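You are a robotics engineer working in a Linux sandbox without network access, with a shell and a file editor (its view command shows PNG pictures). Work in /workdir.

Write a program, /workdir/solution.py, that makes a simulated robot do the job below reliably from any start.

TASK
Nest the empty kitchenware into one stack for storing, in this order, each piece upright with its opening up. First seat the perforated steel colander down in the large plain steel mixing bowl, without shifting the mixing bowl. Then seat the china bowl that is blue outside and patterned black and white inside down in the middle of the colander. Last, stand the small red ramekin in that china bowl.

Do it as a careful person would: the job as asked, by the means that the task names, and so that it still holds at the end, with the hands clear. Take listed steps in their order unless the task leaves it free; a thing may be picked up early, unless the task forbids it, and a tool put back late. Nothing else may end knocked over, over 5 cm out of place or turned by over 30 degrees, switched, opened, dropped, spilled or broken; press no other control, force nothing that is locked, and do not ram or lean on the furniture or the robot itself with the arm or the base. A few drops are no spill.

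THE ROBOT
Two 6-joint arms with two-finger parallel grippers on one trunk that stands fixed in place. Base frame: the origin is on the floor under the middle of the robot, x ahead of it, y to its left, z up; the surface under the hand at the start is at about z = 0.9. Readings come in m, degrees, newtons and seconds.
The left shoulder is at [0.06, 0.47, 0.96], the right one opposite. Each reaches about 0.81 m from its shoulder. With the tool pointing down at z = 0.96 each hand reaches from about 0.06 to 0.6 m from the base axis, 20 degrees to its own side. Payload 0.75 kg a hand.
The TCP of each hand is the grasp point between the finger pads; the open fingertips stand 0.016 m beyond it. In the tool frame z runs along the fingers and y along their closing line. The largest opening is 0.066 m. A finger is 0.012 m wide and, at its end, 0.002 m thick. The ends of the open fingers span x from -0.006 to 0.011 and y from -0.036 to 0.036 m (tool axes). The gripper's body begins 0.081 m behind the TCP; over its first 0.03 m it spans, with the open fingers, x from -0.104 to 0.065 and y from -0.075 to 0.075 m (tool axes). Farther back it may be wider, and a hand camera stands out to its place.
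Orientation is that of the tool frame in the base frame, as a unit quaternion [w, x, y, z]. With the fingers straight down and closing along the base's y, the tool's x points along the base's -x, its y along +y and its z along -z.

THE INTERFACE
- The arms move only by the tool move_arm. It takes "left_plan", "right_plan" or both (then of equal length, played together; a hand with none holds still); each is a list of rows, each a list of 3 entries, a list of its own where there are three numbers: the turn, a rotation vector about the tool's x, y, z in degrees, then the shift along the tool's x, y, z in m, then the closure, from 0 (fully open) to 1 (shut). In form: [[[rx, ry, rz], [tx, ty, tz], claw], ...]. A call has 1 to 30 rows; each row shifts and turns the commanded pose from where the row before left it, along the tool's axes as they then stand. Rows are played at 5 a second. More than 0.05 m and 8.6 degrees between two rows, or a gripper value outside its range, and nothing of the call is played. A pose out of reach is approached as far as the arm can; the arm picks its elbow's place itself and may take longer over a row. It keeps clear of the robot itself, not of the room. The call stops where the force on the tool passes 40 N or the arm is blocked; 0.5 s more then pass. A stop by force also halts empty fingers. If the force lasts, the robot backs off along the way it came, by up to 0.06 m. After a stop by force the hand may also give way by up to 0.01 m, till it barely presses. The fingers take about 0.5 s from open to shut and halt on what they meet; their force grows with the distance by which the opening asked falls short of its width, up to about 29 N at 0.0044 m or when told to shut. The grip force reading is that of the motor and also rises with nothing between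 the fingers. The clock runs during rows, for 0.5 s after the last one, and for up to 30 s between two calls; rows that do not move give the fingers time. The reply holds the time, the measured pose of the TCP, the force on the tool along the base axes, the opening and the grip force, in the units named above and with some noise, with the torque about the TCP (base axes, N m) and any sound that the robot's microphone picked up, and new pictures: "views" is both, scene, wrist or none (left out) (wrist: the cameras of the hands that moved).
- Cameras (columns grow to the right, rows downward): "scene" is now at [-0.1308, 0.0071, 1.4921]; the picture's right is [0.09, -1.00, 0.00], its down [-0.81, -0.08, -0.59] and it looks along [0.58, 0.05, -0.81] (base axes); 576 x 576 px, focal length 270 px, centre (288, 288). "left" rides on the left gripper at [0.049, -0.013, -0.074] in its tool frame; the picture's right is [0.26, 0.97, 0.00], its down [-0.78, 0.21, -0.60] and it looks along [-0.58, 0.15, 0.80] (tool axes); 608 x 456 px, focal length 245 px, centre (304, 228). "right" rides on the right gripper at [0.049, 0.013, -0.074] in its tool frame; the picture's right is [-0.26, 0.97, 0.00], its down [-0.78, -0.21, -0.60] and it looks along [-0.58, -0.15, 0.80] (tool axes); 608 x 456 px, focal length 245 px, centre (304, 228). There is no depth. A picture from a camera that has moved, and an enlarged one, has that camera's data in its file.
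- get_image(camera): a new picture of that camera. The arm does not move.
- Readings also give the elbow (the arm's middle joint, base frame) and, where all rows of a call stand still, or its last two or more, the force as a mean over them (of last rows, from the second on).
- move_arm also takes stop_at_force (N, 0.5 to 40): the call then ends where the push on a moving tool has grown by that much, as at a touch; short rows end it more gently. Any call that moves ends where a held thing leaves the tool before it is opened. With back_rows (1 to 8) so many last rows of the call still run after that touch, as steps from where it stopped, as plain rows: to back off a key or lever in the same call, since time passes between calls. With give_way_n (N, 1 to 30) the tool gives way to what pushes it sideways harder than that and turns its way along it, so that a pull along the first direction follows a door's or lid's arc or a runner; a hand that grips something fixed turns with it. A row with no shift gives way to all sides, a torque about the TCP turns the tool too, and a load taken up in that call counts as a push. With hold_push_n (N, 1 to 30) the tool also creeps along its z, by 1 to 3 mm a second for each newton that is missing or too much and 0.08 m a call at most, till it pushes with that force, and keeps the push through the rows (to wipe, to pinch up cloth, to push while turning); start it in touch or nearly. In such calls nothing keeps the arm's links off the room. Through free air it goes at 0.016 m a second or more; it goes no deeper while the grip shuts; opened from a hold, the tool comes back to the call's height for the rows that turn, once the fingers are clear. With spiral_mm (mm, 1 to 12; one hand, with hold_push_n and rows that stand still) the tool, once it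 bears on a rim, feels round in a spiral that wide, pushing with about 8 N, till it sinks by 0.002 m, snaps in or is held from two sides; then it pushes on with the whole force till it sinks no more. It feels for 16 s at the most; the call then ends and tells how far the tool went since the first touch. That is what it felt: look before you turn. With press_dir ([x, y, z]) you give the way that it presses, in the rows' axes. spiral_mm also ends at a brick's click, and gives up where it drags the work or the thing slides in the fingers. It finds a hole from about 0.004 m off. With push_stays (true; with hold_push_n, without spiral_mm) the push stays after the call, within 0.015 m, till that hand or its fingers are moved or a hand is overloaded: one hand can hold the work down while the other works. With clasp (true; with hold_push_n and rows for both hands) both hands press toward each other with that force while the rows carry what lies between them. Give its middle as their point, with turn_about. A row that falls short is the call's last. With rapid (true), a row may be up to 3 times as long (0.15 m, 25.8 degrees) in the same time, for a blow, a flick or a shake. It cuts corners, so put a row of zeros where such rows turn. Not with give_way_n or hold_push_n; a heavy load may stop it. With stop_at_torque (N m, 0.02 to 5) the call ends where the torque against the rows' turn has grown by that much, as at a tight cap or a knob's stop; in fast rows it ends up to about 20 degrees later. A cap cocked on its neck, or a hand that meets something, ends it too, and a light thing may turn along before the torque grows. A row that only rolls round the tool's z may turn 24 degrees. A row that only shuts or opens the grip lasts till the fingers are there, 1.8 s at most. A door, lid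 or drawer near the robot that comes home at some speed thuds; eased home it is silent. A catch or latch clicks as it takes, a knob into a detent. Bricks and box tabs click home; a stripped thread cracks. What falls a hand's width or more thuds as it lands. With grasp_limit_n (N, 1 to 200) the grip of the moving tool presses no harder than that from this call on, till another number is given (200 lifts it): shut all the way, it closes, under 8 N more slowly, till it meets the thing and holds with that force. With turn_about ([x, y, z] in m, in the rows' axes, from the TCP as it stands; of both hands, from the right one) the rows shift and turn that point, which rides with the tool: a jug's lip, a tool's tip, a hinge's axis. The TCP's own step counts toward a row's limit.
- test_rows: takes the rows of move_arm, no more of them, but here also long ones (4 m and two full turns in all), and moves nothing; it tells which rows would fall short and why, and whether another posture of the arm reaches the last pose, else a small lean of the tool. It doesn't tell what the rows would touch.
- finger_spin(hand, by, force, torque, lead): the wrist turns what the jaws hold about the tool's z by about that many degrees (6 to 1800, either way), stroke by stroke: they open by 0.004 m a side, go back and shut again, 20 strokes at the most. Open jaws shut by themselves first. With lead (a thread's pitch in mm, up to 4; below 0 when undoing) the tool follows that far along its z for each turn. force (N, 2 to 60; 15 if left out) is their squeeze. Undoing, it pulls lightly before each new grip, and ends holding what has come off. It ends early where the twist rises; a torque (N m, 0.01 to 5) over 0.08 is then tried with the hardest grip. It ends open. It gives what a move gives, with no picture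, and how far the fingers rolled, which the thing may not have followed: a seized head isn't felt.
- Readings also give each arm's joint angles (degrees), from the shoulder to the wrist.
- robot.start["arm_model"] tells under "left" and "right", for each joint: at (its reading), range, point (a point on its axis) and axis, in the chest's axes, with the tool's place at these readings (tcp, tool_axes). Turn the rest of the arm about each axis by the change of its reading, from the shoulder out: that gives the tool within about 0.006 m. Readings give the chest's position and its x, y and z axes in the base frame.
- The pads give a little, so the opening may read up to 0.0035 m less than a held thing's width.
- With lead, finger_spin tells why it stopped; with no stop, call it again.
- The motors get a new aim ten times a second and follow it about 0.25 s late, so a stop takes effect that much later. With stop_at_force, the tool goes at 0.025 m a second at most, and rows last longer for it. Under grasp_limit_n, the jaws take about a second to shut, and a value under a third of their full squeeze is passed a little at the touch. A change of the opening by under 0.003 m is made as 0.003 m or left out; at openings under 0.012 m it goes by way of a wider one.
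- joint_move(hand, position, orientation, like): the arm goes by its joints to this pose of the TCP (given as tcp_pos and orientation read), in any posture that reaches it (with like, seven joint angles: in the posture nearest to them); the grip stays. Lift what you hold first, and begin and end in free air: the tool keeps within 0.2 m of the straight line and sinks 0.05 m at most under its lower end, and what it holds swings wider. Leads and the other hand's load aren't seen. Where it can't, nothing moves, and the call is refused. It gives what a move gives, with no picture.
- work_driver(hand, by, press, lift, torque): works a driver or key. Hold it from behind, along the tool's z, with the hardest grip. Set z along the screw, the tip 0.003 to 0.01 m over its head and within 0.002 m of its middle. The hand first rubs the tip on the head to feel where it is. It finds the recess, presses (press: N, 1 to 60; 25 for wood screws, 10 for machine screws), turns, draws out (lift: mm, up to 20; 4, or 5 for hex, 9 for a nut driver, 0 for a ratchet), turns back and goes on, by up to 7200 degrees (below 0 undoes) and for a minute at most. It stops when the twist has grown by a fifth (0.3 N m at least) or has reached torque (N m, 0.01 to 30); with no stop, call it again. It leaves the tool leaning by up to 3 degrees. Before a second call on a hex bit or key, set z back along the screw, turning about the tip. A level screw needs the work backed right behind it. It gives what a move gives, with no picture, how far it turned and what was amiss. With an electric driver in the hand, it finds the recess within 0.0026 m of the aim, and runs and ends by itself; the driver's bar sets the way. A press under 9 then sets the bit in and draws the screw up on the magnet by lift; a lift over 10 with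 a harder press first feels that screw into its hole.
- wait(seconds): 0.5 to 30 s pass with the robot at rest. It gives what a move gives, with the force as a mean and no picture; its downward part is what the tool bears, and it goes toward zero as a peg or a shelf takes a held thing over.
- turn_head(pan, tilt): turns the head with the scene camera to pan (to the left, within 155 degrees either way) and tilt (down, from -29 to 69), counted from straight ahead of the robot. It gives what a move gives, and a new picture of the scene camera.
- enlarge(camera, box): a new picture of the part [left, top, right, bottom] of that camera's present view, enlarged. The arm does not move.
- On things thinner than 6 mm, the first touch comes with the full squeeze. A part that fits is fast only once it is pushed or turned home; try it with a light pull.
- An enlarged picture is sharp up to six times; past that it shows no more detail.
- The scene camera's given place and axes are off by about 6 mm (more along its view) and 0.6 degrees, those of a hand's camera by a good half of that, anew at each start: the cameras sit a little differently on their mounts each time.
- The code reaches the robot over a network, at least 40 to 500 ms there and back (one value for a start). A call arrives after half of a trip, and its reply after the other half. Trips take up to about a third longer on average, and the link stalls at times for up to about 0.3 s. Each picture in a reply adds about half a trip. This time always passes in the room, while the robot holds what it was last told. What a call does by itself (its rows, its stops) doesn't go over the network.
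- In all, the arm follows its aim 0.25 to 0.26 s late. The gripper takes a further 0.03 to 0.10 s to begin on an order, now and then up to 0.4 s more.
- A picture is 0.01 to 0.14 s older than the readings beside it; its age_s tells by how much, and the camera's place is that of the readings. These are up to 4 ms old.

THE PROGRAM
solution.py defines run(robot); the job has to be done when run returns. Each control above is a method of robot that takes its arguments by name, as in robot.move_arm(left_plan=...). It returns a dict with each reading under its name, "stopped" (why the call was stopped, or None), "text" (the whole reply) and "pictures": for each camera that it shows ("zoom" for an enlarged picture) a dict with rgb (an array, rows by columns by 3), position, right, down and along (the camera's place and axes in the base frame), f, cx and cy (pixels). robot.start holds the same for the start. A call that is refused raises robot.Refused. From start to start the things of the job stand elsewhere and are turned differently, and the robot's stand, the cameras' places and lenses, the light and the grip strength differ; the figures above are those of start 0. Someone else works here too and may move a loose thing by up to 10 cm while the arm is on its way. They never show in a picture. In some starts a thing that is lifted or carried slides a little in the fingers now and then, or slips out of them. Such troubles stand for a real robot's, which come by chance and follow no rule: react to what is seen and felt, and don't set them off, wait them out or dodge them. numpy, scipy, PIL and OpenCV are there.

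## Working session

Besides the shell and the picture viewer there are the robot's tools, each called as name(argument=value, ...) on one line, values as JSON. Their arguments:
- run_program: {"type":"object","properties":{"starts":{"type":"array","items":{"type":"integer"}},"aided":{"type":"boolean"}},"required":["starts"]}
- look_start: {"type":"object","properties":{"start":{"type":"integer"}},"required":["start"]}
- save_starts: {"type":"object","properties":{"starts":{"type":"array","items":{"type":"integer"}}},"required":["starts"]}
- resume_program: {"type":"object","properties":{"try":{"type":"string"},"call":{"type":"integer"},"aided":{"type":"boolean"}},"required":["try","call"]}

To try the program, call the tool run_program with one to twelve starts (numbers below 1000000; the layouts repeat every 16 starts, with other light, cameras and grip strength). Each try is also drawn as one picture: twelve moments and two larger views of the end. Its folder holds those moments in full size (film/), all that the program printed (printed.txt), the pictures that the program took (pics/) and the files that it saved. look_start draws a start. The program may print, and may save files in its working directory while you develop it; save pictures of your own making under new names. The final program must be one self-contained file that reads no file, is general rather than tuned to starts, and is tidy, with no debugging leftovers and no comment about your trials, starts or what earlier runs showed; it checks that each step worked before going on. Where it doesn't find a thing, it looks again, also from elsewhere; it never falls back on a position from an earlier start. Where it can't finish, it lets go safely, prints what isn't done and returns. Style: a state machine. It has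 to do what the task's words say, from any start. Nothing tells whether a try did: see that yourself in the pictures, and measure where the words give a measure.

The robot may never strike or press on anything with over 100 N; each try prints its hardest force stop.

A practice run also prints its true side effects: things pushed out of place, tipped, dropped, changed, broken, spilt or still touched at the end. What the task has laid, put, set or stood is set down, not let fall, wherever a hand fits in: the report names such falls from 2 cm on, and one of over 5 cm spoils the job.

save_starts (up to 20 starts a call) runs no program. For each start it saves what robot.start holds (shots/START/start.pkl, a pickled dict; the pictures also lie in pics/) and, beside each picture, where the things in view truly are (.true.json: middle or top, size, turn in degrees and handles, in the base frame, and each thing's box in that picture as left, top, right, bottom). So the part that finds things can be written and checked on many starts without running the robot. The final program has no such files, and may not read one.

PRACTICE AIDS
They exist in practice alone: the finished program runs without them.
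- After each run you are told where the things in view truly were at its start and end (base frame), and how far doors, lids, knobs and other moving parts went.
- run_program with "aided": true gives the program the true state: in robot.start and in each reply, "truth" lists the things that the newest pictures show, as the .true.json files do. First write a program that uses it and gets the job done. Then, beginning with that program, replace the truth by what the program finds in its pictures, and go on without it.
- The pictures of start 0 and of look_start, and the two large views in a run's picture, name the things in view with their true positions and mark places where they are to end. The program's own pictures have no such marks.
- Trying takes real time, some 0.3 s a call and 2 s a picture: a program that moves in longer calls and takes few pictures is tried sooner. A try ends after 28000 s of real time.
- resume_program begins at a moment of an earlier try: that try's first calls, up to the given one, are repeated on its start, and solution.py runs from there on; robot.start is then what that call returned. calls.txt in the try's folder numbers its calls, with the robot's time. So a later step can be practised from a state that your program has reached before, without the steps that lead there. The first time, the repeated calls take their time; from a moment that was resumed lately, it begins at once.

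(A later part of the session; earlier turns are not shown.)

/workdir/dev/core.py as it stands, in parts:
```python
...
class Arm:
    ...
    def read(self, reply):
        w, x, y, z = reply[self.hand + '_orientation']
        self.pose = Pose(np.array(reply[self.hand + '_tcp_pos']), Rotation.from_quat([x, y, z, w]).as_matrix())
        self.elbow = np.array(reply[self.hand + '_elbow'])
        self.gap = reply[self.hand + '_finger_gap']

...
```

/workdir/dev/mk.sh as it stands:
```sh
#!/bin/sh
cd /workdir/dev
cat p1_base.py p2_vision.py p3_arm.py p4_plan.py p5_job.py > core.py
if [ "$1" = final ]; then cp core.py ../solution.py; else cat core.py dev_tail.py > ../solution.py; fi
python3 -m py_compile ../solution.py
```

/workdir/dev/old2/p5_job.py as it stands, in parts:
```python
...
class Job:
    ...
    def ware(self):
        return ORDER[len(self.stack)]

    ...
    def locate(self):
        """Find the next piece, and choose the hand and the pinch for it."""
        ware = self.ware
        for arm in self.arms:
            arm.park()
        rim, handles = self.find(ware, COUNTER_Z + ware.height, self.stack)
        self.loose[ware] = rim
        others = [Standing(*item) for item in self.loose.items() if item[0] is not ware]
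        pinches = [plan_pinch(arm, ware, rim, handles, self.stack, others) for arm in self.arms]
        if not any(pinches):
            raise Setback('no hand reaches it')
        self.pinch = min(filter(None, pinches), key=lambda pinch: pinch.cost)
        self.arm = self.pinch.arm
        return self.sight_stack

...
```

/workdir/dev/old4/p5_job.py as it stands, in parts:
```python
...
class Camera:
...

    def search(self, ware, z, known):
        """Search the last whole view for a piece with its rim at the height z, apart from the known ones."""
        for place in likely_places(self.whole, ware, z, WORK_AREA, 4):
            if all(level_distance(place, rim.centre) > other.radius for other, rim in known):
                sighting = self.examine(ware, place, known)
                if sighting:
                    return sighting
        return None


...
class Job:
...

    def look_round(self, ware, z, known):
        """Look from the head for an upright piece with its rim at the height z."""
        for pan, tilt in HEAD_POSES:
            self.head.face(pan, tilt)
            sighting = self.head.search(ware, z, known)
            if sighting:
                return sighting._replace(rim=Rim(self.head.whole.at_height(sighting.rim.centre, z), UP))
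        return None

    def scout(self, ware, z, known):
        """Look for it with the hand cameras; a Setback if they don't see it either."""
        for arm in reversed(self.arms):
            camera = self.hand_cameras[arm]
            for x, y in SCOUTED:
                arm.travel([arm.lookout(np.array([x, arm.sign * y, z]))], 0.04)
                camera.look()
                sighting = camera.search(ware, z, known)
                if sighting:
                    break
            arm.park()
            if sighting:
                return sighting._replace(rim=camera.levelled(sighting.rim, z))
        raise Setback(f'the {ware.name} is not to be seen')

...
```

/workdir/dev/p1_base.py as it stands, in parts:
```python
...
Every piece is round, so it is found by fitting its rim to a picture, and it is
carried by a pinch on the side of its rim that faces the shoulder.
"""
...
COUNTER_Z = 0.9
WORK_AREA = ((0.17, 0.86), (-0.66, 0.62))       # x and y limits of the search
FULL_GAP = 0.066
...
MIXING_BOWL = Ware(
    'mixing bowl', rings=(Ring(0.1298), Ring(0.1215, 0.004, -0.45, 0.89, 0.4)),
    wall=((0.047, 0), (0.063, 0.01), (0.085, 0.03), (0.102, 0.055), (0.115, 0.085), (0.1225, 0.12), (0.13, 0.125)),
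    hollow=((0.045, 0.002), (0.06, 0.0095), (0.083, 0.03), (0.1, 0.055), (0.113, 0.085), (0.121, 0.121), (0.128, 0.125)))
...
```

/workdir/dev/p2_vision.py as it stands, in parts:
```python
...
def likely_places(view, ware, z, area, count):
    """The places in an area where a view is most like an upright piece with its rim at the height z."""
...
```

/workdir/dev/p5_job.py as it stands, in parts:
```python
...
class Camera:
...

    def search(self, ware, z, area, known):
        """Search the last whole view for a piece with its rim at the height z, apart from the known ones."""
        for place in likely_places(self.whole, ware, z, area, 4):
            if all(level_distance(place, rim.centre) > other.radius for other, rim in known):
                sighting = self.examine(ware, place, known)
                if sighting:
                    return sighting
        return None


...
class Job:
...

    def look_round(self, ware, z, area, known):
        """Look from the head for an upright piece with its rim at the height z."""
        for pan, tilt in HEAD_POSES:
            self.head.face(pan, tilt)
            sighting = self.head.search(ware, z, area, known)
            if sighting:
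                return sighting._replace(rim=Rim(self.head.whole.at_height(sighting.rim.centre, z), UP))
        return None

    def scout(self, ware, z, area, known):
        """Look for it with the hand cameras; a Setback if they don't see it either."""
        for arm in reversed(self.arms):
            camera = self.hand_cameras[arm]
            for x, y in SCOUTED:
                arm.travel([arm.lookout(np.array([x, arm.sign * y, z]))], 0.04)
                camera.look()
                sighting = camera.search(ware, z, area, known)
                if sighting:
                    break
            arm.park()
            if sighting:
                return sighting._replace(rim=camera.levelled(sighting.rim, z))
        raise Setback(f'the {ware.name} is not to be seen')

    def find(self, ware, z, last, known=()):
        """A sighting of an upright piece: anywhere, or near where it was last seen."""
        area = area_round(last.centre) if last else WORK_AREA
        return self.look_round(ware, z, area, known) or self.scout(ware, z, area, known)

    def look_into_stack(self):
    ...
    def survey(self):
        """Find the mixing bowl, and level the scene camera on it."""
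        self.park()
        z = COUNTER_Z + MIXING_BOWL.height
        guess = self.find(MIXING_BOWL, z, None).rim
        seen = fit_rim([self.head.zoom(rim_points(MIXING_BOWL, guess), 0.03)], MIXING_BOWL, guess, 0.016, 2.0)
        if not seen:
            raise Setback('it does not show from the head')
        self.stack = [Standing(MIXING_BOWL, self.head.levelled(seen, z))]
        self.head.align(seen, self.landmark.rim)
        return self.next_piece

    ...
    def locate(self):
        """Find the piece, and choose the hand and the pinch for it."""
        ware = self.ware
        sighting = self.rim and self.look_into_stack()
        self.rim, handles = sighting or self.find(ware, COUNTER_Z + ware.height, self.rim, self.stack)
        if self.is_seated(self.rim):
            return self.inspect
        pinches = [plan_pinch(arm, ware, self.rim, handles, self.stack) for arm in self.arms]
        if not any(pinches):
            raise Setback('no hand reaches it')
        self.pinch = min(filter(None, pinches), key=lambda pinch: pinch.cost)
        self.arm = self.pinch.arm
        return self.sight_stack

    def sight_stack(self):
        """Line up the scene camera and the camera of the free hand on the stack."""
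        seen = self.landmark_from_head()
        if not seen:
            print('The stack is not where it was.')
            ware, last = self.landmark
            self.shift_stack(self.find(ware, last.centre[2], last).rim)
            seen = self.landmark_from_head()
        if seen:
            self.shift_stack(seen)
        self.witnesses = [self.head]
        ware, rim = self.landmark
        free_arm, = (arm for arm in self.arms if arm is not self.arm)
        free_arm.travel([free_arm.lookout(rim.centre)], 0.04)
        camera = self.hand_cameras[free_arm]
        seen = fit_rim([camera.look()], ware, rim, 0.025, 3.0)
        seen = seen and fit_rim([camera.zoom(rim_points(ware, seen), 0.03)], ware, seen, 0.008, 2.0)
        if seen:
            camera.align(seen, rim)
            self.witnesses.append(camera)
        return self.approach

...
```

```bash
cd /workdir/dev && python3 - <<'E'
def sub(fn,a,b,c=1):
    s=open(fn).read(); assert s.count(a)>=1,(fn,a); assert c!=1 or s.count(a)==1,(fn,a,s.count(a)); open(fn,'w').write(s.replace(a,b))
f='p5_job.py'
sub(f,"def search(self, ware, z, area, known):","def search(self, ware, z, known):")
sub(f,"likely_places(self.whole, ware, z, area, 4)","likely_places(self.whole, ware, z, WORK_AREA, 4)")
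sub(f,"def look_round(self, ware, z, area, known):","def look_round(self, ware, z, known):")
sub(f,"self.head.search(ware, z, area, known)","self.head.search(ware, z, known)")
sub(f,"def scout(self, ware, z, area, known):","def scout(self, ware, z, known):")
sub(f,"camera.search(ware, z, area, known)","camera.search(ware, z, known)")
sub(f,'''    def find(self, ware, z, last, known=()):
        """A sighting of an upright piece: anywhere, or near where it was last seen."""
        area = area_round(last.centre) if last else WORK_AREA
        return self.look_round(ware, z, area, known) or self.scout(ware, z, area, known)
''','''    def find(self, ware, z, known=()):
        return self.look_round(ware, z, known) or self.scout(ware, z, known)
''')
sub(f,"self.find(MIXING_BOWL, z, None).rim","self.find(MIXING_BOWL, z).rim")
sub(f,"COUNTER_Z + ware.height, self.rim, self.stack)","COUNTER_Z + ware.height, self.stack)")
sub(f,"self.find(ware, last.centre[2], last).rim","self.find(ware, last.centre[2]).rim")
sub('p1_base.py',"WORK_AREA = ((0.17, 0.86), (-0.66, 0.62)) ","WORK_AREA = ((0.17, 0.86), (-0.75, 0.66)) ")
sub('p1_base.py',"""carried by a pinch on the side of its rim that faces the shoulder.""","""carried by a pinch on its rim.""")
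E
./mk.sh; python3 t8.py; grep -n "fit col\|find_handles\|==" ../runs/009_start17/dev.txt | sed -n 1,60p | cut -c1-170
```

```text
1629
 0 l off -35 lean 14 skew  -0 side   0 tip  5 dr  0 dz  9 top  0/ 0 | r off  60 lean 16 skew  -0 side   0 tip  8 dr  0 dz  7 top  0/ 8 | r off -10 lean  4 skew  18 side -40 tip -2 dr  0 dz  1 top  1/19 3.5
 1 l off -25 lean 14 skew  -0 side   0 tip  5 dr  0 dz  9 top  0/11 | r off  75 lean 16 skew  -0 side   0 tip  8 dr  0 dz  7 top  0/ 0 | r off   0 lean  4 skew  -0 side   0 tip  0 dr  0 dz  0 top  1/ 0 3.4
 2 l off -40 lean 14 skew  -0 side   0 tip  5 dr  0 dz  9 top  0/ 3 | r off  60 lean 15 skew  18 side -30 tip  9 dr  0 dz 13 top  0/10 | r off -25 lean 29 skew  18 side -40 tip -6 dr  0 dz 11 top 18/26 3.4
 3 l off -25 lean 14 skew  -0 side   0 tip  5 dr  0 dz  9 top  0/15 | r off  70 lean 16 skew  -0 side   0 tip  8 dr  0 dz  7 top  0/ 0 | r off   0 lean  4 skew  -0 side   0 tip  0 dr  0 dz  0 top  1/ 0 3.4
 4 l off -60 lean 14 skew  -0 side   0 tip  5 dr  0 dz  9 top  0/ 0 | r off  50 lean 16 skew  -0 side   0 tip  8 dr  0 dz  7 top  0/ 7 | r off -40 lean  4 skew  18 side -40 tip -2 dr  0 dz  1 top  1/18 3.5
 5 l off -30 lean 14 skew  -0 side   0 tip  5 dr  0 dz  9 top  0/ 4 | r off  55 lean 16 skew  -0 side   0 tip  8 dr  0 dz  7 top  0/ 0 | r off   0 lean  4 skew  -0 side   0 tip  0 dr  0 dz  0 top  1/18 3.4
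 6 l off -20 lean 12 skew -27 side  30 tip  5 dr  0 dz  9 top  0/12 | r off  75 lean 16 skew  -0 side   0 tip  8 dr  0 dz  7 top  0/ 0 | r off -10 lean 13 skew   9 side   0 tip  0 dr  0 dz  0 top  1/ 0 3.3
 7 l off -30 lean 12 skew -27 side  30 tip  5 dr  0 dz  9 top  0/15 | r off  75 lean 16 skew  -0 side   0 tip  8 dr  0 dz  7 top  0/ 0 | r off   0 lean 10 skew  -0 side   0 tip  0 dr  0 dz  0 top 25/ 0 3.4
 8 l off -25 lean 14 skew  -0 side   0 tip  5 dr  0 dz  9 top  0/11 | r off  75 lean 16 skew  -0 side   0 tip  8 dr  0 dz  7 top  0/ 0 | r off -15 lean 10 skew   9 side   0 tip  0 dr  0 dz  0 top  1/ 9 3.4
 9 l off -30 lean 14 skew  -0 side   0 tip  5 dr  0 dz  9 top  0/ 4 | r off  70 lean 16 skew  -0 side   0 tip  8 dr  0 dz  7 top  0/ 0 | r off   0 lean 19 skew  -0 side   0 tip  0 dr  0 dz  0 top  9/18 3.4
10 l off -25 lean 14 skew  -0 side   0 tip  5 dr  0 dz  9 top  0/13 | r off  75 lean 16 skew  -0 side   0 tip  8 dr  0 dz  7 top  0/ 0 | r off -15 lean 13 skew   9 side   0 tip  0 dr  0 dz  0 top  1/ 0 3.4
11 l off -30 lean 14 skew  -0 side   0 tip  5 dr  0 dz  9 top  0/ 4 | r off  65 lean 16 skew  -0 side   0 tip  8 dr  0 dz  7 top  0/ 0 | r off -15 lean  4 skew   9 side -10 tip  0 dr  0 dz  0 top  1/16 3.4
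12 l off -35 lean 14 skew  -0 side   0 tip  5 dr  0 dz  9 top  0/ 9 | r off  70 lean 16 skew  -0 side   0 tip  8 dr  0 dz  7 top  0/ 6 | r off -25 lean 15 skew  18 side -40 tip -2 dr  0 dz  1 top  4/17 3.5
13 l off -30 lean 14 skew  -0 side   0 tip  5 dr  0 dz  9 top  0/ 4 | r off  70 lean 16 skew  -0 side   0 tip  8 dr  0 dz  7 top  0/ 0 | r off   0 lean  4 skew  -0 side   0 tip  0 dr  0 dz  0 top  1/18 3.5
14 l off -35 lean 14 skew  -0 side   0 tip  5 dr  0 dz  9 top  0/14 | r off  65 lean 16 skew   9 side -20 tip  8 dr  0 dz  7 top  0/11 | r off -40 lean  7 skew  18 side -40 tip -4 dr -2 dz  4 top  1/24 3.5
15 l off -25 lean 14 skew  -0 side   0 tip  5 dr  0 dz  9 top  0/11 | r off  65 lean 16 skew  -0 side   0 tip  8 dr  0 dz  7 top  0/ 0 | r off   0 lean  4 skew  -0 side   0 tip  0 dr  0 dz  0 top  0/ 9 3.4
1:== survey mixing bowl t=0.0
4:      find_handles 165 0.20
6:== locate colander t=3.6
7:   #6 fit col s s=0.67 move=[ 1.3  1.2 -5.5] axis=[0.1 0.3] err=[ 1.2 -4.1 -5. ] true=[410. 230. 962.] tilt 0
8:      find_handles 90 0.78
11:== sight_stack colander t=5.9
16:== approach colander t=11.7
18:== close_in colander t=15.2
19:   #13 fit col l s=0.75 move=[ 2.  15.1 -7.9] axis=[-1.  -2.8] err=[-1.7 11.8 -7.3] true=[410. 230. 962.] tilt 0
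22:== grasp colander t=19.0
24:== lift colander t=21.0
27:== recover colander t=24.6
31:== locate colander t=31.8
32:   #22 fit col s s=0.47 move=[ 4.5  1.1 -6.8] axis=[-1.1 -5. ] err=[ 496.7 -875.5   36.9] true=[149. 237. 919.] tilt 53
33:      find_handles 111 0.22
34:   #23 fit col s s=0.31 FAIL move=[-1.   1.2  4.8] axis=[ 5.9 -0.8] err=[463.6 230.1  48.7] true=[149. 237. 919.] tilt 53
35:   #24 fit col s s=0.38 move=[-18.9  26.1 -12.6] axis=[2.3 3. ] err=[429.6 390.8  31.1] true=[149. 237. 919.] tilt 53
36:      find_handles 27 0.29
37:   #26 fit col s s=0.47 move=[ 2.8  5.4 -6.1] axis=[ 0.6 -4.1] err=[ 493.1 -877.1   37.6] true=[149. 237. 919.] tilt 53
38:      find_handles 112 0.25
39:   #27 fit col s s=0.31 FAIL move=[6.7 7.3 3.2] axis=[5.2 1.9] err=[477.  233.2  47. ] true=[149. 237. 919.] tilt 53
40:   #28 fit col s s=0.49 move=[-0.5  1.4  0.2] axis=[ 2.2 -0.5] err=[663.1 314.9  43.7] true=[149. 237. 919.] tilt 53
41:      find_handles 102 0.63
43:== sight_stack colander t=35.6
48:== approach colander t=42.2
50:== close_in colander t=47.6
51:   #35 fit col l s=0.31 FAIL move=[ -6.1 -13.8 -13.2] axis=[3.6 6.3] err=[655.8 294.   30.8] true=[149. 237. 919.] tilt 53
53:== recover colander t=47.6
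58:== locate colander t=58.6
59:   #41 fit col s s=0.47 move=[10.6  9.9 -7.5] axis=[-1.2 -4.9] err=[ 497.9 -876.7   36.2] true=[149. 237. 919.] tilt 53
60:      find_handles 92 0.26
61:   #42 fit col s s=0.27 FAIL move=[ 1.9 -1.9 -7. ] axis=[0.8 2.7] err=[472.  228.1  36.6] true=[149. 237. 919.] tilt 53
62:   #43 fit col s s=0.30 FAIL move=[-0.5 19.2  3.9] axis=[4.3 2.4] err=[440.9 344.6  47.7] true=[149. 237. 919.] tilt 53
63:   #45 fit col s s=0.46 move=[13.1  1.2 -8.2] axis=[ 2.6 -2.7] err=[ 501.3 -882.9   35.4] true=[149. 237. 919.] tilt 53
64:      find_handles 94 0.24
65:   #46 fit col s s=0.52 move=[ 0.2  0.6 -0.9] axis=[2.4 0.1] err=[658.5 313.4  42.6] true=[149. 237. 919.] tilt 53
66:      find_handles 105 0.62
68:== sight_stack colander t=62.5
73:== approach colander t=68.8
75:== close_in colander t=74.1
76:   #53 fit col l s=0.29 FAIL move=[ -6.1  -9.9 -13.9] axis=[2.4 6.4] err=[650.7 295.6  30.1] true=[149. 237. 919.] tilt 53
78:== recover colander t=74.1
83:== locate colander t=85.0
84:   #59 fit col s s=0.45 move=[ 7.   2.4 -5.4] axis=[-1.  -4.8] err=[ 494.2 -873.3   38.3] true=[149. 236. 919.] tilt 53
85:      find_handles 111 0.26
86:   #60 fit col s s=0.30 FAIL move=[6.3 1.5 1.6] axis=[ 7.  -0.5] err=[464.7 226.   45.5] true=[149. 236. 919.] tilt 53
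87:   #61 fit col s s=0.39 move=[-12.3  25.9 -10.8] axis=[3.3 1.7] err=[430.1 398.   32.8] true=[149. 236. 919.] tilt 53
88:      find_handles 22 0.37
89:   #63 fit col s s=0.34 move=[ 7.7  1.9 -8.8] axis=[ 2.3 -1.8] err=[ 491.2 -887.1   34.8] true=[149. 236. 919.] tilt 53
90:      find_handles 45 0.33
91:   #64 fit col s s=0.37 move=[ 6.1  7.3 -0.4] axis=[4.9 0.7] err=[471.7 230.6  43.4] true=[149. 236. 919.] tilt 53
92:      find_handles 172 0.32
93:   #65 fit col s s=0.59 move=[ 2.5  3.4 -3.8] axis=[2.4 0.9] err=[655.9 311.5  39.8] true=[149. 236. 919.] tilt 53
94:      find_handles 132 0.61
96:== sight_stack colander t=88.8
101:== approach colander t=95.4
103:== close_in colander t=100.7
104:   #72 fit col l s=0.33 FAIL move=[  2.6 -15.9 -15.7] axis=[3.4 4.1] err=[649.9 287.5  28.1] true=[149. 236. 919.] tilt 53
106:== recover colander t=100.7
111:== locate colander t=111.8
```

```bash
cd /workdir/dev && grep -n "fit col s\|find_handles" ../runs/009_start17/dev.txt | awk '/fit col s/{l=$0} /find_handles/{if ($NF>0.38) print l, $NF}' | cut -c1-170; python3 fv.py 3 0.7 9_17:22,28,46,65,24,61
```

```text
7:   #6 fit col s s=0.67 move=[ 1.3  1.2 -5.5] axis=[0.1 0.3] err=[ 1.2 -4.1 -5. ] true=[410. 230. 962.] tilt 0 0.78
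40:   #28 fit col s s=0.49 move=[-0.5  1.4  0.2] axis=[ 2.2 -0.5] err=[663.1 314.9  43.7] true=[149. 237. 919.] tilt 53 0.63
65:   #46 fit col s s=0.52 move=[ 0.2  0.6 -0.9] axis=[2.4 0.1] err=[658.5 313.4  42.6] true=[149. 237. 919.] tilt 53 0.62
93:   #65 fit col s s=0.59 move=[ 2.5  3.4 -3.8] axis=[2.4 0.9] err=[655.9 311.5  39.8] true=[149. 236. 919.] tilt 53 0.61
119:   #83 fit col s s=0.61 move=[ 0.5  5.  -5.4] axis=[2.4 0.6] err=[658.9 313.3  38.2] true=[149. 236. 919.] tilt 53 0.64
142:   #99 fit col s s=0.42 move=[-6.9 19.4 11.1] axis=[0.2 2.9] err=[423.9 396.3  54.7] true=[149. 235. 919.] tilt 53 0.57
168:   #117 fit col s s=0.42 move=[-6.3 20.  11.1] axis=[0.2 2.7] err=[424.4 397.1  54.7] true=[149. 235. 919.] tilt 53 0.47
199:   #139 fit col s s=0.56 move=[ 3.7  5.1 -5.5] axis=[ 0.8 -0.4] err=[638.9 295.6  38. ] true=[149. 235. 919.] tilt 53 0.73
```

View /workdir/pics/a.png

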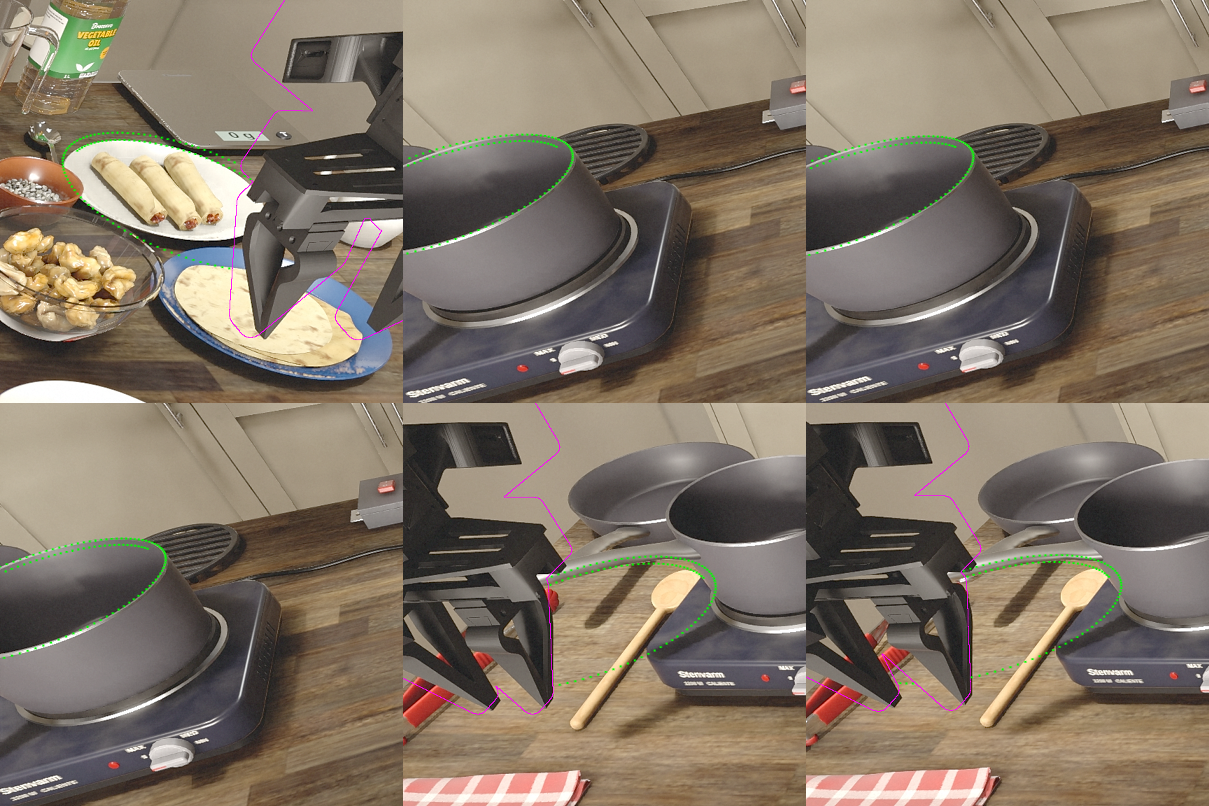

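run_program(starts=[17,22,29,6,19,46,4,2,39,47], aided=true)

```text
start 17: the program ran to its end; ended at 376 s after 276 calls; force stops 1, the hardest at 52 N; side effects: rind was pushed out of place; rind was pushed out of place; rind was pushed out of place; rind was pushed out of place; rind was pushed out of place; rind was pushed out of place; picture: runs/010_start17/film.png
truly, at the start (base frame, m): colander middle [0.41, 0.23, 0.962], turned -90.0 degrees; steel mixing bowl middle [0.33, -0.093, 0.962], turned -89.0 degrees; serving bowl middle [0.335, -0.44, 0.937], turned 129.0 degrees; ramekin middle [0.558, -0.306, 0.923], turned -91.0 degrees; hot plate knob middle [0.57, 0.437, 0.942], turned to -90.0 degrees (shut -90.0, open 90.0); tea towel middle [0.365, 0.761, 0.903], its own corners [[0.265, 0.634, 0.901], [0.271, 0.634, 0.903], [0.27, 0.642, 0.904], [0.267, 0.645, 0.907]], 26% lying open; left table drawer middle [0.449, 0.54, 0.765], slid to 0.0 (shut 0.0, open 0.34); saucepan middle [0.664, 0.548, 1.032], turned 142.0 degrees
truly, at the end (base frame, m): colander middle [0.331, -0.093, 0.974], turned -111.0 degrees; steel mixing bowl middle [0.33, -0.093, 0.962], turned -89.0 degrees; serving bowl middle [0.336, -0.095, 0.971], turned 151.0 degrees; ramekin middle [0.335, -0.094, 0.962], turned -106.0 degrees; hot plate knob middle [0.57, 0.437, 0.942], turned to -90.0 degrees (shut -90.0, open 90.0); tea towel middle [0.365, 0.761, 0.903], its own corners [[0.265, 0.634, 0.901], [0.271, 0.634, 0.903], [0.27, 0.642, 0.904], [0.267, 0.645, 0.907]], 26% lying open; left table drawer middle [0.449, 0.54, 0.765], slid to 0.0 (shut 0.0, open 0.34); saucepan middle [0.664, 0.548, 1.032], turned 142.0 degrees; pork rind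 middle [0.67, -0.605, 0.946], turned -65.0 degrees
truly, parts that move: hot plate knob turns from -90 (shut) to 90 (open) degrees: -90 at the start, -90 to -90 on the way, -90 at the end; left table drawer slides from 0 (shut) to 340 (open) mm: 0 at the start, 0 to 0 on the way, 0 at the end; blender speed dial turns from -60 (shut) to 60 (open) degrees: -60 at the start, -60 to -60 on the way, -60 at the end; blender pulse button slides from 0 (shut) to 3 (open) mm: -0 at the start, -0 to -0 on the way, -0 at the end; middle table drawer slides from 0 (shut) to 340 (open) mm: 0 at the start, 0 to 0 on the way, 0 at the end; right table drawer slides from 0 (shut) to 340 (open) mm: 0 at the start, 0 to 0 on the way, 0 at the end
china bowl: it does not go down into the stack
china bowl: the fingers did not get round its rim
china bowl: the fingers did not get round its rim
china bowl: it is not where it was
china bowl: the fingers did not get round its rim
china bowl: a move was stopped: stopped in row 10 (right hand): the force on the tool passed its limit at 52 N (the readings are from after the stop); the commanded pose is now the measured one
All pieces are nested.

start 22: the program ran to its end; ended at 333 s after 172 calls; force stops 0; side effects: none; picture: runs/010_start22/film.png
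truly, at the start (base frame, m): colander middle [0.41, 0.18, 0.962], turned -90.0 degrees; steel mixing bowl middle [0.4, -0.1, 0.962], turned -90.0 degrees; serving bowl middle [0.368, -0.43, 0.937], turned 78.0 degrees; ramekin middle [0.668, -0.308, 0.923], turned -177.0 degrees; hot plate knob middle [0.57, 0.387, 0.942], turned to -90.0 degrees (shut -90.0, open 90.0); tea towel middle [0.365, 0.711, 0.903], its own corners [[0.265, 0.584, 0.901], [0.271, 0.584, 0.903], [0.27, 0.592, 0.904], [0.267, 0.595, 0.907]], 26% lying open; left table drawer middle [0.449, 0.49, 0.765], slid to 0.0 (shut 0.0, open 0.34); saucepan middle [0.664, 0.498, 1.032], turned 142.0 degrees
truly, at the end (base frame, m): colander middle [0.397, -0.1, 0.974], turned -55.0 degrees; steel mixing bowl middle [0.397, -0.1, 0.962], turned -93.0 degrees; serving bowl middle [0.383, -0.511, 0.937], turned 77.0 degrees; ramekin middle [0.668, -0.308, 0.923], turned -177.0 degrees; hot plate knob middle [0.57, 0.387, 0.942], turned to -90.0 degrees (shut -90.0, open 90.0); tea towel middle [0.365, 0.711, 0.903], its own corners [[0.265, 0.584, 0.901], [0.271, 0.584, 0.903], [0.27, 0.592, 0.904], [0.267, 0.595, 0.907]], 26% lying open; left table drawer middle [0.449, 0.49, 0.765], slid to 0.0 (shut 0.0, open 0.34); saucepan middle [0.664, 0.498, 1.032], turned 142.0 degrees; pork rind middle [0.555, -0.575, 0.946], turned -73.0 degrees; pork rind middle [0.581, -0.576, 0.957], turned -104.0 degrees
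truly, parts that move: hot plate knob turns from -90 (shut) to 90 (open) degrees: -90 at the start, -90 to -90 on the way, -90 at the end; left table drawer slides from 0 (shut) to 340 (open) mm: 0 at the start, 0 to 0 on the way, 0 at the end; blender speed dial turns from -60 (shut) to 60 (open) degrees: -60 at the start, -60 to -60 on the way, -60 at the end; blender pulse button slides from 0 (shut) to 3 (open) mm: -0 at the start, -0 to -0 on the way, -0 at the end; middle table drawer slides from 0 (shut) to 340 (open) mm: 0 at the start, 0 to 0 on the way, 0 at the end; right table drawer slides from 0 (shut) to 340 (open) mm: 0 at the start, 0 to 0 on the way, 0 at the end
china bowl: it is not where it was
china bowl: the fingers did not get round its rim
china bowl: the fingers did not get round its rim
china bowl: the fingers did not get round its rim
china bowl: the fingers did not get round its rim
china bowl: the fingers did not get round its rim
china bowl: the fingers did not get round its rim
china bowl: the fingers did not get round its rim
Not done: nesting the china bowl, the ramekin.

start 29: the program ran to its end; ended at 113 s after 72 calls; force stops 0; side effects: none; picture: runs/010_start29/film.png
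truly, at the start (base frame, m): colander middle [0.41, 0.28, 0.962], turned -90.0 degrees; steel mixing bowl middle [0.4, 0.0, 0.962], turned -90.0 degrees; serving bowl middle [0.379, -0.328, 0.937], turned 103.0 degrees; ramekin middle [0.568, -0.256, 0.923], turned -26.0 degrees; pork rind middle [0.555, -0.475, 0.946], turned -72.0 degrees; pork rind middle [0.581, -0.476, 0.957], turned -104.0 degrees; hot plate knob middle [0.57, 0.487, 0.942], turned to -90.0 degrees (shut -90.0, open 90.0); pork rind middle [0.567, -0.46, 0.932], turned -95.0 degrees; pork rind middle [0.581, -0.485, 0.939], turned -68.0 degrees; pork rind middle [0.586, -0.43, 0.934], turned -150.0 degrees; pork rind middle [0.587, -0.517, 0.931], turned -36.0 degrees; pork rind middle [0.6, -0.529, 0.95], turned -49.0 degrees; pork rind middle [0.604, -0.441, 0.945], turned -147.0 degrees; pork rind middle [0.608, -0.417, 0.948], turned -142.0 degrees; pork rind middle [0.604, -0.464, 0.933], turned -166.0 degrees; pork rind middle [0.621, -0.493, 0.958], turned 22.0 degrees
truly, at the end (base frame, m): colander middle [0.4, -0.001, 0.974], turned -76.0 degrees; steel mixing bowl middle [0.4, 0.0, 0.962], turned -88.0 degrees; serving bowl middle [0.374, -0.019, 0.983], turned 29.0 degrees; ramekin middle [0.568, -0.256, 0.923], turned -26.0 degrees; pork rind middle [0.555, -0.475, 0.946], turned -72.0 degrees; pork rind middle [0.581, -0.476, 0.957], turned -104.0 degrees; hot plate knob middle [0.57, 0.487, 0.942], turned to -90.0 degrees (shut -90.0, open 90.0); pork rind middle [0.581, -0.485, 0.939], turned -68.0 degrees; pork rind middle [0.587, -0.517, 0.931], turned -36.0 degrees; pork rind middle [0.6, -0.529, 0.95], turned -49.0 degrees; pork rind middle [0.604, -0.441, 0.945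], turned -147.0 degrees; pork rind middle [0.604, -0.464, 0.933], turned -166.0 degrees; pork rind middle [0.621, -0.493, 0.958], turned 22.0 degrees; pork rind middle [0.614, -0.508, 0.941], turned -25.0 degrees; pork rind middle [0.619, -0.48, 0.941], turned 174.0 degrees; large glass bowl middle [0.615, -0.475, 0.938], turned -90.0 degrees
truly, parts that move: hot plate knob turns from -90 (shut) to 90 (open) degrees: -90 at the start, -90 to -90 on the way, -90 at the end; left table drawer slides from 0 (shut) to 340 (open) mm: 0 at the start, 0 to 0 on the way, 0 at the end; blender speed dial turns from -60 (shut) to 60 (open) degrees: -60 at the start, -60 to -60 on the way, -60 at the end; blender pulse button slides from 0 (shut) to 3 (open) mm: -0 at the start, -0 to -0 on the way, -0 at the end; middle table drawer slides from 0 (shut) to 340 (open) mm: 0 at the start, 0 to 0 on the way, 0 at the end; right table drawer slides from 0 (shut) to 340 (open) mm: 0 at the start, 0 to 0 on the way, 0 at the end
china bowl: it does not show over the stack
china bowl: a move was stopped: stopped in row 1 (right hand): the held thing left the tool; the commanded pose is now the measured one
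china bowl: no hand reaches it
china bowl: no hand reaches it
china bowl: no hand reaches it
china bowl: no hand reaches it
china bowl: no hand reaches it
china bowl: no hand reaches it
Not done: nesting the china bowl, the ramekin.

start 6: the program ran to its end; ended at 181 s after 139 calls; force stops 0; side effects: none; picture: runs/010_start6/film.png
truly, at the start (base frame, m): colander middle [0.41, 0.18, 0.962], turned -90.0 degrees; steel mixing bowl middle [0.4, -0.1, 0.962], turned -90.0 degrees; serving bowl middle [0.368, -0.43, 0.937], turned 78.0 degrees; ramekin middle [0.668, -0.308, 0.923], turned -177.0 degrees; hot plate knob middle [0.57, 0.387, 0.942], turned to -90.0 degrees (shut -90.0, open 90.0); tea towel middle [0.365, 0.711, 0.903], its own corners [[0.265, 0.584, 0.901], [0.271, 0.584, 0.903], [0.27, 0.592, 0.904], [0.267, 0.595, 0.907]], 26% lying open; left table drawer middle [0.449, 0.49, 0.765], slid to 0.0 (shut 0.0, open 0.34); saucepan middle [0.664, 0.498, 1.032], turned 142.0 degrees; blender pulse button middle [0.603, -0.13, 0.949], slid to -0.0 (shut 0.0, open 0.003); blender lid middle [0.695, -0.099, 1.248], turned 89.0 degrees; clear filler cap middle [0.695, -0.098, 1.245], turned 89.0 degrees; blender jar middle [0.695, -0.111, 1.138], turned 89.0 degrees
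truly, at the end (base frame, m): colander middle [0.4, -0.098, 0.974], turned -49.0 degrees; steel mixing bowl middle [0.4, -0.097, 0.962], turned -91.0 degrees; serving bowl middle [0.405, -0.1, 0.971], turned 30.0 degrees; ramekin middle [0.405, -0.1, 0.963], turned -110.0 degrees; hot plate knob middle [0.57, 0.387, 0.942], turned to -90.0 degrees (shut -90.0, open 90.0); tea towel middle [0.365, 0.711, 0.903], its own corners [[0.265, 0.584, 0.901], [0.271, 0.584, 0.903], [0.27, 0.592, 0.904], [0.267, 0.595, 0.907]], 26% lying open; pork rind middle [0.581, -0.576, 0.957], turned -104.0 degrees; pork rind middle [0.586, -0.53, 0.934], turned -150.0 degrees; pork rind middle [0.608, -0.517, 0.948], turned -142.0 degrees; pork rind middle [0.604, -0.542, 0.945], turned -147.0 degrees; pork rind middle [0.604, -0.565, 0.933], turned -166.0 degrees; pork rind middle [0.587, -0.617, 0.931], turned -36.0 degrees; pork rind middle [0.621, -0.593, 0.958], turned 22.0 degrees; pork rind middle [0.6, -0.629, 0.95], turned -49.0 degrees; large glass bowl middle [0.615, -0.575, 0.938], turned -90.0 degrees; pork rind middle [0.619, -0.58, 0.941], turned 174.0 degrees
truly, parts that move: hot plate knob turns from -90 (shut) to 90 (open) degrees: -90 at the start, -90 to -90 on the way, -90 at the end; left table drawer slides from 0 (shut) to 340 (open) mm: 0 at the start, 0 to 0 on the way, 0 at the end; blender pulse button slides from 0 (shut) to 3 (open) mm: -0 at the start, -0 to -0 on the way, -0 at the end; blender speed dial turns from -60 (shut) to 60 (open) degrees: -60 at the start, -60 to -60 on the way, -60 at the end; middle table drawer slides from 0 (shut) to 340 (open) mm: 0 at the start, 0 to 0 on the way, 0 at the end; right table drawer slides from 0 (shut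) to 340 (open) mm: 0 at the start, 0 to 0 on the way, 0 at the end
china bowl: it is not in the fingers
All pieces are nested.

start 19: the program ran to its end; ended at 173 s after 133 calls; force stops 0; side effects: none; picture: runs/010_start19/film.png
truly, at the start (base frame, m): colander middle [0.41, 0.23, 0.962], turned -90.0 degrees; steel mixing bowl middle [0.39, -0.089, 0.962], turned -87.0 degrees; serving bowl middle [0.337, -0.354, 0.937], turned 8.0 degrees; ramekin middle [0.607, -0.339, 0.923], turned -39.0 degrees; hot plate knob middle [0.57, 0.437, 0.942], turned to -90.0 degrees (shut -90.0, open 90.0); tea towel middle [0.365, 0.761, 0.903], its own corners [[0.265, 0.634, 0.901], [0.271, 0.634, 0.903], [0.27, 0.642, 0.904], [0.267, 0.645, 0.907]], 26% lying open; left table drawer middle [0.449, 0.54, 0.765], slid to 0.0 (shut 0.0, open 0.34); blender pulse button middle [0.603, -0.08, 0.949], slid to -0.0 (shut 0.0, open 0.003); saucepan middle [0.664, 0.548, 1.032], turned 142.0 degrees; blender lid middle [0.695, -0.049, 1.248], turned 89.0 degrees; clear filler cap middle [0.695, -0.048, 1.245], turned 89.0 degrees; blender speed dial middle [0.599, -0.034, 0.948], turned to -60.0 degrees (shut -60.0, open 60.0); blender jar middle [0.695, -0.061, 1.138], turned 89.0 degrees
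truly, at the end (base frame, m): colander middle [0.39, -0.088, 0.974], turned -86.0 degrees; steel mixing bowl middle [0.39, -0.088, 0.962], turned -87.0 degrees; serving bowl middle [0.394, -0.086, 0.971], turned -67.0 degrees; ramekin middle [0.394, -0.085, 0.963], turned -36.0 degrees; pork rind middle [0.555, -0.525, 0.946], turned -72.0 degrees; pork rind middle [0.581, -0.526, 0.957], turned -104.0 degrees; hot plate knob middle [0.57, 0.437, 0.942], turned to -90.0 degrees (shut -90.0, open 90.0); pork rind middle [0.581, -0.535, 0.939], turned -68.0 degrees; pork rind middle [0.586, -0.48, 0.934], turned -150.0 degrees; pork rind middle [0.604, -0.491, 0.945], turned -147.0 degrees; pork rind middle [0.608, -0.467, 0.948], turned -142.0 degrees; pork rind middle [0.587, -0.567, 0.931], turned -36.0 degrees; pork rind middle [0.6, -0.579, 0.95], turned -49.0 degrees; pork rind middle [0.604, -0.514, 0.933], turned -166.0 degrees; pork rind middle [0.621, -0.543, 0.958], turned 22.0 degrees; pork rind middle [0.614, -0.558, 0.941], turned -25.0 degrees
truly, parts that move: hot plate knob turns from -90 (shut) to 90 (open) degrees: -90 at the start, -90 to -90 on the way, -90 at the end; left table drawer slides from 0 (shut) to 340 (open) mm: 0 at the start, 0 to 0 on the way, 0 at the end; blender pulse button slides from 0 (shut) to 3 (open) mm: -0 at the start, -0 to -0 on the way, -0 at the end; blender speed dial turns from -60 (shut) to 60 (open) degrees: -60 at the start, -60 to -60 on the way, -60 at the end; middle table drawer slides from 0 (shut) to 340 (open) mm: 0 at the start, 0 to 0 on the way, 0 at the end; right table drawer slides from 0 (shut) to 340 (open) mm: 0 at the start, 0 to 0 on the way, 0 at the end
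colander: it is not where it was
All pieces are nested.

start 46: the program ran to its end; ended at 229 s after 131 calls; force stops 0; side effects: ramekin was let fall 2 cm into its place; picture: runs/010_start46/film.png
truly, at the start (base frame, m): colander middle [0.51, 0.28, 0.962], turned -90.0 degrees; steel mixing bowl middle [0.5, 0.0, 0.962], turned -90.0 degrees; serving bowl middle [0.444, -0.284, 0.937], turned 2.0 degrees; ramekin middle [0.647, -0.232, 0.923], turned -31.0 degrees; hot plate knob middle [0.67, 0.487, 0.942], turned to -90.0 degrees (shut -90.0, open 90.0); pork rind middle [0.681, -0.476, 0.957], turned -104.0 degrees; pork rind middle [0.681, -0.485, 0.939], turned -68.0 degrees
truly, at the end (base frame, m): colander middle [0.496, 0.001, 0.974], turned -78.0 degrees; steel mixing bowl middle [0.496, 0.001, 0.962], turned -93.0 degrees; serving bowl middle [0.493, -0.001, 0.971], turned -57.0 degrees; ramekin middle [0.494, -0.002, 0.963], turned 12.0 degrees; pork rind middle [0.681, -0.476, 0.957], turned -104.0 degrees; hot plate knob middle [0.67, 0.487, 0.942], turned to -90.0 degrees (shut -90.0, open 90.0); pork rind middle [0.681, -0.485, 0.939], turned -68.0 degrees; pork rind middle [0.7, -0.529, 0.95], turned -49.0 degrees
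truly, parts that move: hot plate knob turns from -90 (shut) to 90 (open) degrees: -90 at the start, -90 to -90 on the way, -90 at the end; left table drawer slides from 0 (shut) to 340 (open) mm: 0 at the start, 0 to 0 on the way, 0 at the end; blender speed dial turns from -60 (shut) to 60 (open) degrees: -60 at the start, -60 to -60 on the way, -60 at the end; middle table drawer slides from 0 (shut) to 340 (open) mm: 0 at the start, 0 to 0 on the way, 0 at the end; blender pulse button slides from 0 (shut) to 3 (open) mm: -0 at the start, -0 to -0 on the way, -0 at the end; right table drawer slides from 0 (shut) to 340 (open) mm: 0 at the start, 0 to 0 on the way, 0 at the end
china bowl: it is not where it was
All pieces are nested.

start 4: the program ran to its end; ended at 161 s after 119 calls; force stops 0; side effects: none; picture: runs/010_start4/film.png
truly, at the start (base frame, m): colander middle [0.424, 0.349, 0.962], turned 7.0 degrees; steel mixing bowl middle [0.37, 0.062, 0.962], turned 178.0 degrees; serving bowl middle [0.34, -0.226, 0.937], turned 39.0 degrees; ramekin middle [0.579, -0.126, 0.923], turned 40.0 degrees; pork rind middle [0.555, -0.375, 0.946], turned -72.0 degrees; pork rind middle [0.581, -0.376, 0.957], turned -104.0 degrees; pork rind middle [0.6, -0.429, 0.95], turned -49.0 degrees; pork rind middle [0.581, -0.385, 0.939], turned -68.0 degrees; hot plate knob middle [0.57, 0.587, 0.942], turned to -90.0 degrees (shut -90.0, open 90.0); pork rind middle [0.587, -0.417, 0.931], turned -36.0 degrees; pork rind middle [0.614, -0.408, 0.941], turned -25.0 degrees; pork rind middle [0.621, -0.393, 0.958], turned 22.0 degrees; pork rind middle [0.619, -0.38, 0.941], turned 174.0 degrees; pork rind middle [0.634, -0.428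, 0.949], turned -23.0 degrees; large glass bowl middle [0.615, -0.375, 0.938], turned -90.0 degrees; pork rind middle [0.608, -0.317, 0.948], turned -142.0 degrees
truly, at the end (base frame, m): colander middle [0.371, 0.061, 0.974], turned 40.0 degrees; steel mixing bowl middle [0.371, 0.061, 0.962], turned 178.0 degrees; serving bowl middle [0.372, 0.065, 0.971], turned 28.0 degrees; ramekin middle [0.373, 0.064, 0.963], turned 62.0 degrees; pork rind middle [0.581, -0.376, 0.957], turned -104.0 degrees; pork rind middle [0.6, -0.429, 0.95], turned -49.0 degrees; pork rind middle [0.587, -0.417, 0.931], turned -36.0 degrees; hot plate knob middle [0.57, 0.587, 0.942], turned to -90.0 degrees (shut -90.0, open 90.0); pork rind middle [0.621, -0.393, 0.958], turned 22.0 degrees; pork rind middle [0.604, -0.364, 0.933], turned -166.0 degrees; pork rind middle [0.604, -0.341, 0.945], turned -147.0 degrees; pork rind middle [0.619, -0.38, 0.941], turned 174.0 degrees; pork rind middle [0.634, -0.428, 0.949], turned -23.0 degrees; large glass bowl middle [0.615, -0.375, 0.938], turned -90.0 degrees; pork rind middle [0.608, -0.317, 0.948], turned -142.0 degrees; corn tortilla middle [0.596, -0.601, 0.906], its own corners [[0.543, -0.548, 0.906], [0.543, -0.654, 0.906], [0.649, -0.654, 0.906], [0.649, -0.548, 0.906]], 100% lying open
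truly, parts that move: hot plate knob turns from -90 (shut) to 90 (open) degrees: -90 at the start, -90 to -90 on the way, -90 at the end; left table drawer slides from 0 (shut) to 340 (open) mm: 0 at the start, 0 to 0 on the way, 0 at the end; blender speed dial turns from -60 (shut) to 60 (open) degrees: -60 at the start, -60 to -60 on the way, -60 at the end; middle table drawer slides from 0 (shut) to 340 (open) mm: 0 at the start, 0 to 0 on the way, 0 at the end; blender pulse button slides from 0 (shut) to 3 (open) mm: -0 at the start, -0 to -0 on the way, -0 at the end; right table drawer slides from 0 (shut) to 340 (open) mm: 0 at the start, 0 to 0 on the way, 0 at the end
All pieces are nested.

start 2: the program ran to its end; ended at 174 s after 133 calls; force stops 0; side effects: none; picture: runs/010_start2/film.png
truly, at the start (base frame, m): colander middle [0.46, 0.33, 0.962], turned -90.0 degrees; steel mixing bowl middle [0.45, 0.05, 0.962], turned -90.0 degrees; serving bowl middle [0.371, -0.272, 0.937], turned -124.0 degrees; ramekin middle [0.709, -0.175, 0.923], turned -62.0 degrees; pork rind middle [0.605, -0.425, 0.946], turned -72.0 degrees; pork rind middle [0.631, -0.426, 0.957], turned -104.0 degrees; hot plate knob middle [0.62, 0.537, 0.942], turned to -90.0 degrees (shut -90.0, open 90.0); pork rind middle [0.631, -0.435, 0.939], turned -68.0 degrees; pork rind middle [0.65, -0.479, 0.95], turned -49.0 degrees; pork rind middle [0.636, -0.38, 0.934], turned -150.0 degrees; pork rind middle [0.654, -0.391, 0.945], turned -147.0 degrees; pork rind middle [0.671, -0.443, 0.958], turned 22.0 degrees; pork rind middle [0.664, -0.458, 0.941], turned -25.0 degrees; pork rind middle [0.654, -0.414, 0.933], turned -166.0 degrees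; pork rind middle [0.658, -0.367, 0.948], turned -142.0 degrees; pork rind middle [0.669, -0.43, 0.941], turned 174.0 degrees
truly, at the end (base frame, m): colander middle [0.451, 0.05, 0.974], turned -74.0 degrees; steel mixing bowl middle [0.451, 0.05, 0.962], turned -90.0 degrees; serving bowl middle [0.448, 0.045, 0.971], turned 163.0 degrees; ramekin middle [0.448, 0.046, 0.963], turned -39.0 degrees; hot plate knob middle [0.62, 0.537, 0.942], turned to -90.0 degrees (shut -90.0, open 90.0); pork rind middle [0.631, -0.426, 0.957], turned -104.0 degrees; pork rind middle [0.65, -0.479, 0.95], turned -49.0 degrees; pork rind middle [0.664, -0.458, 0.941], turned -25.0 degrees; pork rind middle [0.671, -0.443, 0.958], turned 22.0 degrees
truly, parts that move: hot plate knob turns from -90 (shut) to 90 (open) degrees: -90 at the start, -90 to -90 on the way, -90 at the end; left table drawer slides from 0 (shut) to 340 (open) mm: 0 at the start, 0 to 0 on the way, 0 at the end; blender speed dial turns from -60 (shut) to 60 (open) degrees: -60 at the start, -60 to -60 on the way, -60 at the end; blender pulse button slides from 0 (shut) to 3 (open) mm: -0 at the start, -0 to -0 on the way, -0 at the end; middle table drawer slides from 0 (shut) to 340 (open) mm: 0 at the start, 0 to 0 on the way, 0 at the end; right table drawer slides from 0 (shut) to 340 (open) mm: 0 at the start, 0 to 0 on the way, 0 at the end
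china bowl: the fingers did not get round its rim
All pieces are nested.

start 39: the program ran to its end; ended at 185 s after 121 calls; force stops 0; side effects: none; picture: runs/010_start39/film.png
truly, at the start (base frame, m): colander middle [0.46, 0.23, 0.962], turned -90.0 degrees; steel mixing bowl middle [0.398, -0.125, 0.962], turned -174.0 degrees; serving bowl middle [0.365, -0.418, 0.937], turned -7.0 degrees; ramekin middle [0.634, -0.264, 0.923], turned 123.0 degrees; hot plate knob middle [0.62, 0.437, 0.942], turned to -90.0 degrees (shut -90.0, open 90.0); tea towel middle [0.415, 0.761, 0.903], its own corners [[0.315, 0.634, 0.901], [0.321, 0.634, 0.903], [0.32, 0.642, 0.904], [0.317, 0.645, 0.907]], 26% lying open; left table drawer middle [0.499, 0.54, 0.765], slid to 0.0 (shut 0.0, open 0.34)
truly, at the end (base frame, m): colander middle [0.391, -0.123, 0.974], turned -68.0 degrees; steel mixing bowl middle [0.39, -0.123, 0.962], turned -178.0 degrees; serving bowl middle [0.395, -0.121, 0.971], turned -59.0 degrees; ramekin middle [0.394, -0.121, 0.963], turned 159.0 degrees; pork rind middle [0.605, -0.525, 0.946], turned -72.0 degrees; pork rind middle [0.631, -0.526, 0.957], turned -104.0 degrees; hot plate knob middle [0.62, 0.437, 0.942], turned to -90.0 degrees (shut -90.0, open 90.0); pork rind middle [0.631, -0.535, 0.939], turned -68.0 degrees; tea towel middle [0.415, 0.761, 0.903], its own corners [[0.315, 0.634, 0.901], [0.321, 0.634, 0.903], [0.32, 0.642, 0.904], [0.317, 0.645, 0.907]], 26% lying open; pork rind middle [0.654, -0.491, 0.945], turned -147.0 degrees; pork rind middle [0.658, -0.467, 0.948], turned -142.0 degrees; pork rind middle [0.637, -0.567, 0.931], turned -36.0 degrees; pork rind middle [0.65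, -0.579, 0.95], turned -49.0 degrees; pork rind middle [0.654, -0.514, 0.933], turned -166.0 degrees; pork rind middle [0.671, -0.543, 0.958], turned 22.0 degrees; pork rind middle [0.664, -0.558, 0.941], turned -25.0 degrees
truly, parts that move: hot plate knob turns from -90 (shut) to 90 (open) degrees: -90 at the start, -90 to -90 on the way, -90 at the end; left table drawer slides from 0 (shut) to 340 (open) mm: 0 at the start, 0 to 0 on the way, 0 at the end; blender speed dial turns from -60 (shut) to 60 (open) degrees: -60 at the start, -60 to -60 on the way, -60 at the end; blender pulse button slides from 0 (shut) to 3 (open) mm: -0 at the start, -0 to -0 on the way, -0 at the end; middle table drawer slides from 0 (shut) to 340 (open) mm: 0 at the start, 0 to 0 on the way, 0 at the end; right table drawer slides from 0 (shut) to 340 (open) mm: 0 at the start, 0 to 0 on the way, 0 at the end
All pieces are nested.

start 47: the program ran to its end; ended at 176 s after 114 calls; force stops 0; side effects: none; picture: runs/010_start47/film.png
truly, at the start (base frame, m): colander middle [0.41, 0.23, 0.962], turned -90.0 degrees; steel mixing bowl middle [0.4, -0.05, 0.962], turned -90.0 degrees; serving bowl middle [0.298, -0.351, 0.937], turned -89.0 degrees; ramekin middle [0.528, -0.313, 0.923], turned 131.0 degrees; hot plate knob middle [0.57, 0.437, 0.942], turned to -90.0 degrees (shut -90.0, open 90.0); tea towel middle [0.365, 0.761, 0.903], its own corners [[0.265, 0.634, 0.901], [0.271, 0.634, 0.903], [0.27, 0.642, 0.904], [0.267, 0.645, 0.907]], 26% lying open; left table drawer middle [0.449, 0.54, 0.765], slid to 0.0 (shut 0.0, open 0.34); saucepan middle [0.664, 0.548, 1.032], turned 142.0 degrees
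truly, at the end (base frame, m): colander middle [0.4, -0.051, 0.974], turned -85.0 degrees; steel mixing bowl middle [0.399, -0.051, 0.962], turned -88.0 degrees; serving bowl middle [0.402, -0.047, 0.971], turned -124.0 degrees; ramekin middle [0.402, -0.046, 0.962], turned 114.0 degrees; pork rind middle [0.555, -0.525, 0.946], turned -73.0 degrees; pork rind middle [0.581, -0.526, 0.957], turned -104.0 degrees; hot plate knob middle [0.57, 0.437, 0.942], turned to -90.0 degrees (shut -90.0, open 90.0); pork rind middle [0.581, -0.535, 0.939], turned -68.0 degrees; pork rind middle [0.604, -0.492, 0.945], turned -147.0 degrees; pork rind middle [0.587, -0.567, 0.931], turned -36.0 degrees; pork rind middle [0.6, -0.579, 0.95], turned -49.0 degrees; pork rind middle [0.604, -0.515, 0.933], turned -166.0 degrees; pork rind middle [0.621, -0.543, 0.958], turned 22.0 degrees; pork rind middle [0.613, -0.558, 0.941], turned -25.0 degrees; pork rind middle [0.619, -0.53, 0.941], turned 174.0 degrees; large glass bowl middle [0.615, -0.525, 0.938], turned -90.0 degrees
truly, parts that move: hot plate knob turns from -90 (shut) to 90 (open) degrees: -90 at the start, -90 to -90 on the way, -90 at the end; left table drawer slides from 0 (shut) to 340 (open) mm: 0 at the start, 0 to 0 on the way, 0 at the end; blender speed dial turns from -60 (shut) to 60 (open) degrees: -60 at the start, -60 to -60 on the way, -60 at the end; blender pulse button slides from 0 (shut) to 3 (open) mm: -0 at the start, -0 to -0 on the way, -0 at the end; middle table drawer slides from 0 (shut) to 340 (open) mm: 0 at the start, 0 to 0 on the way, 0 at the end; right table drawer slides from 0 (shut) to 340 (open) mm: 0 at the start, 0 to 0 on the way, 0 at the end
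All pieces are nested.
```

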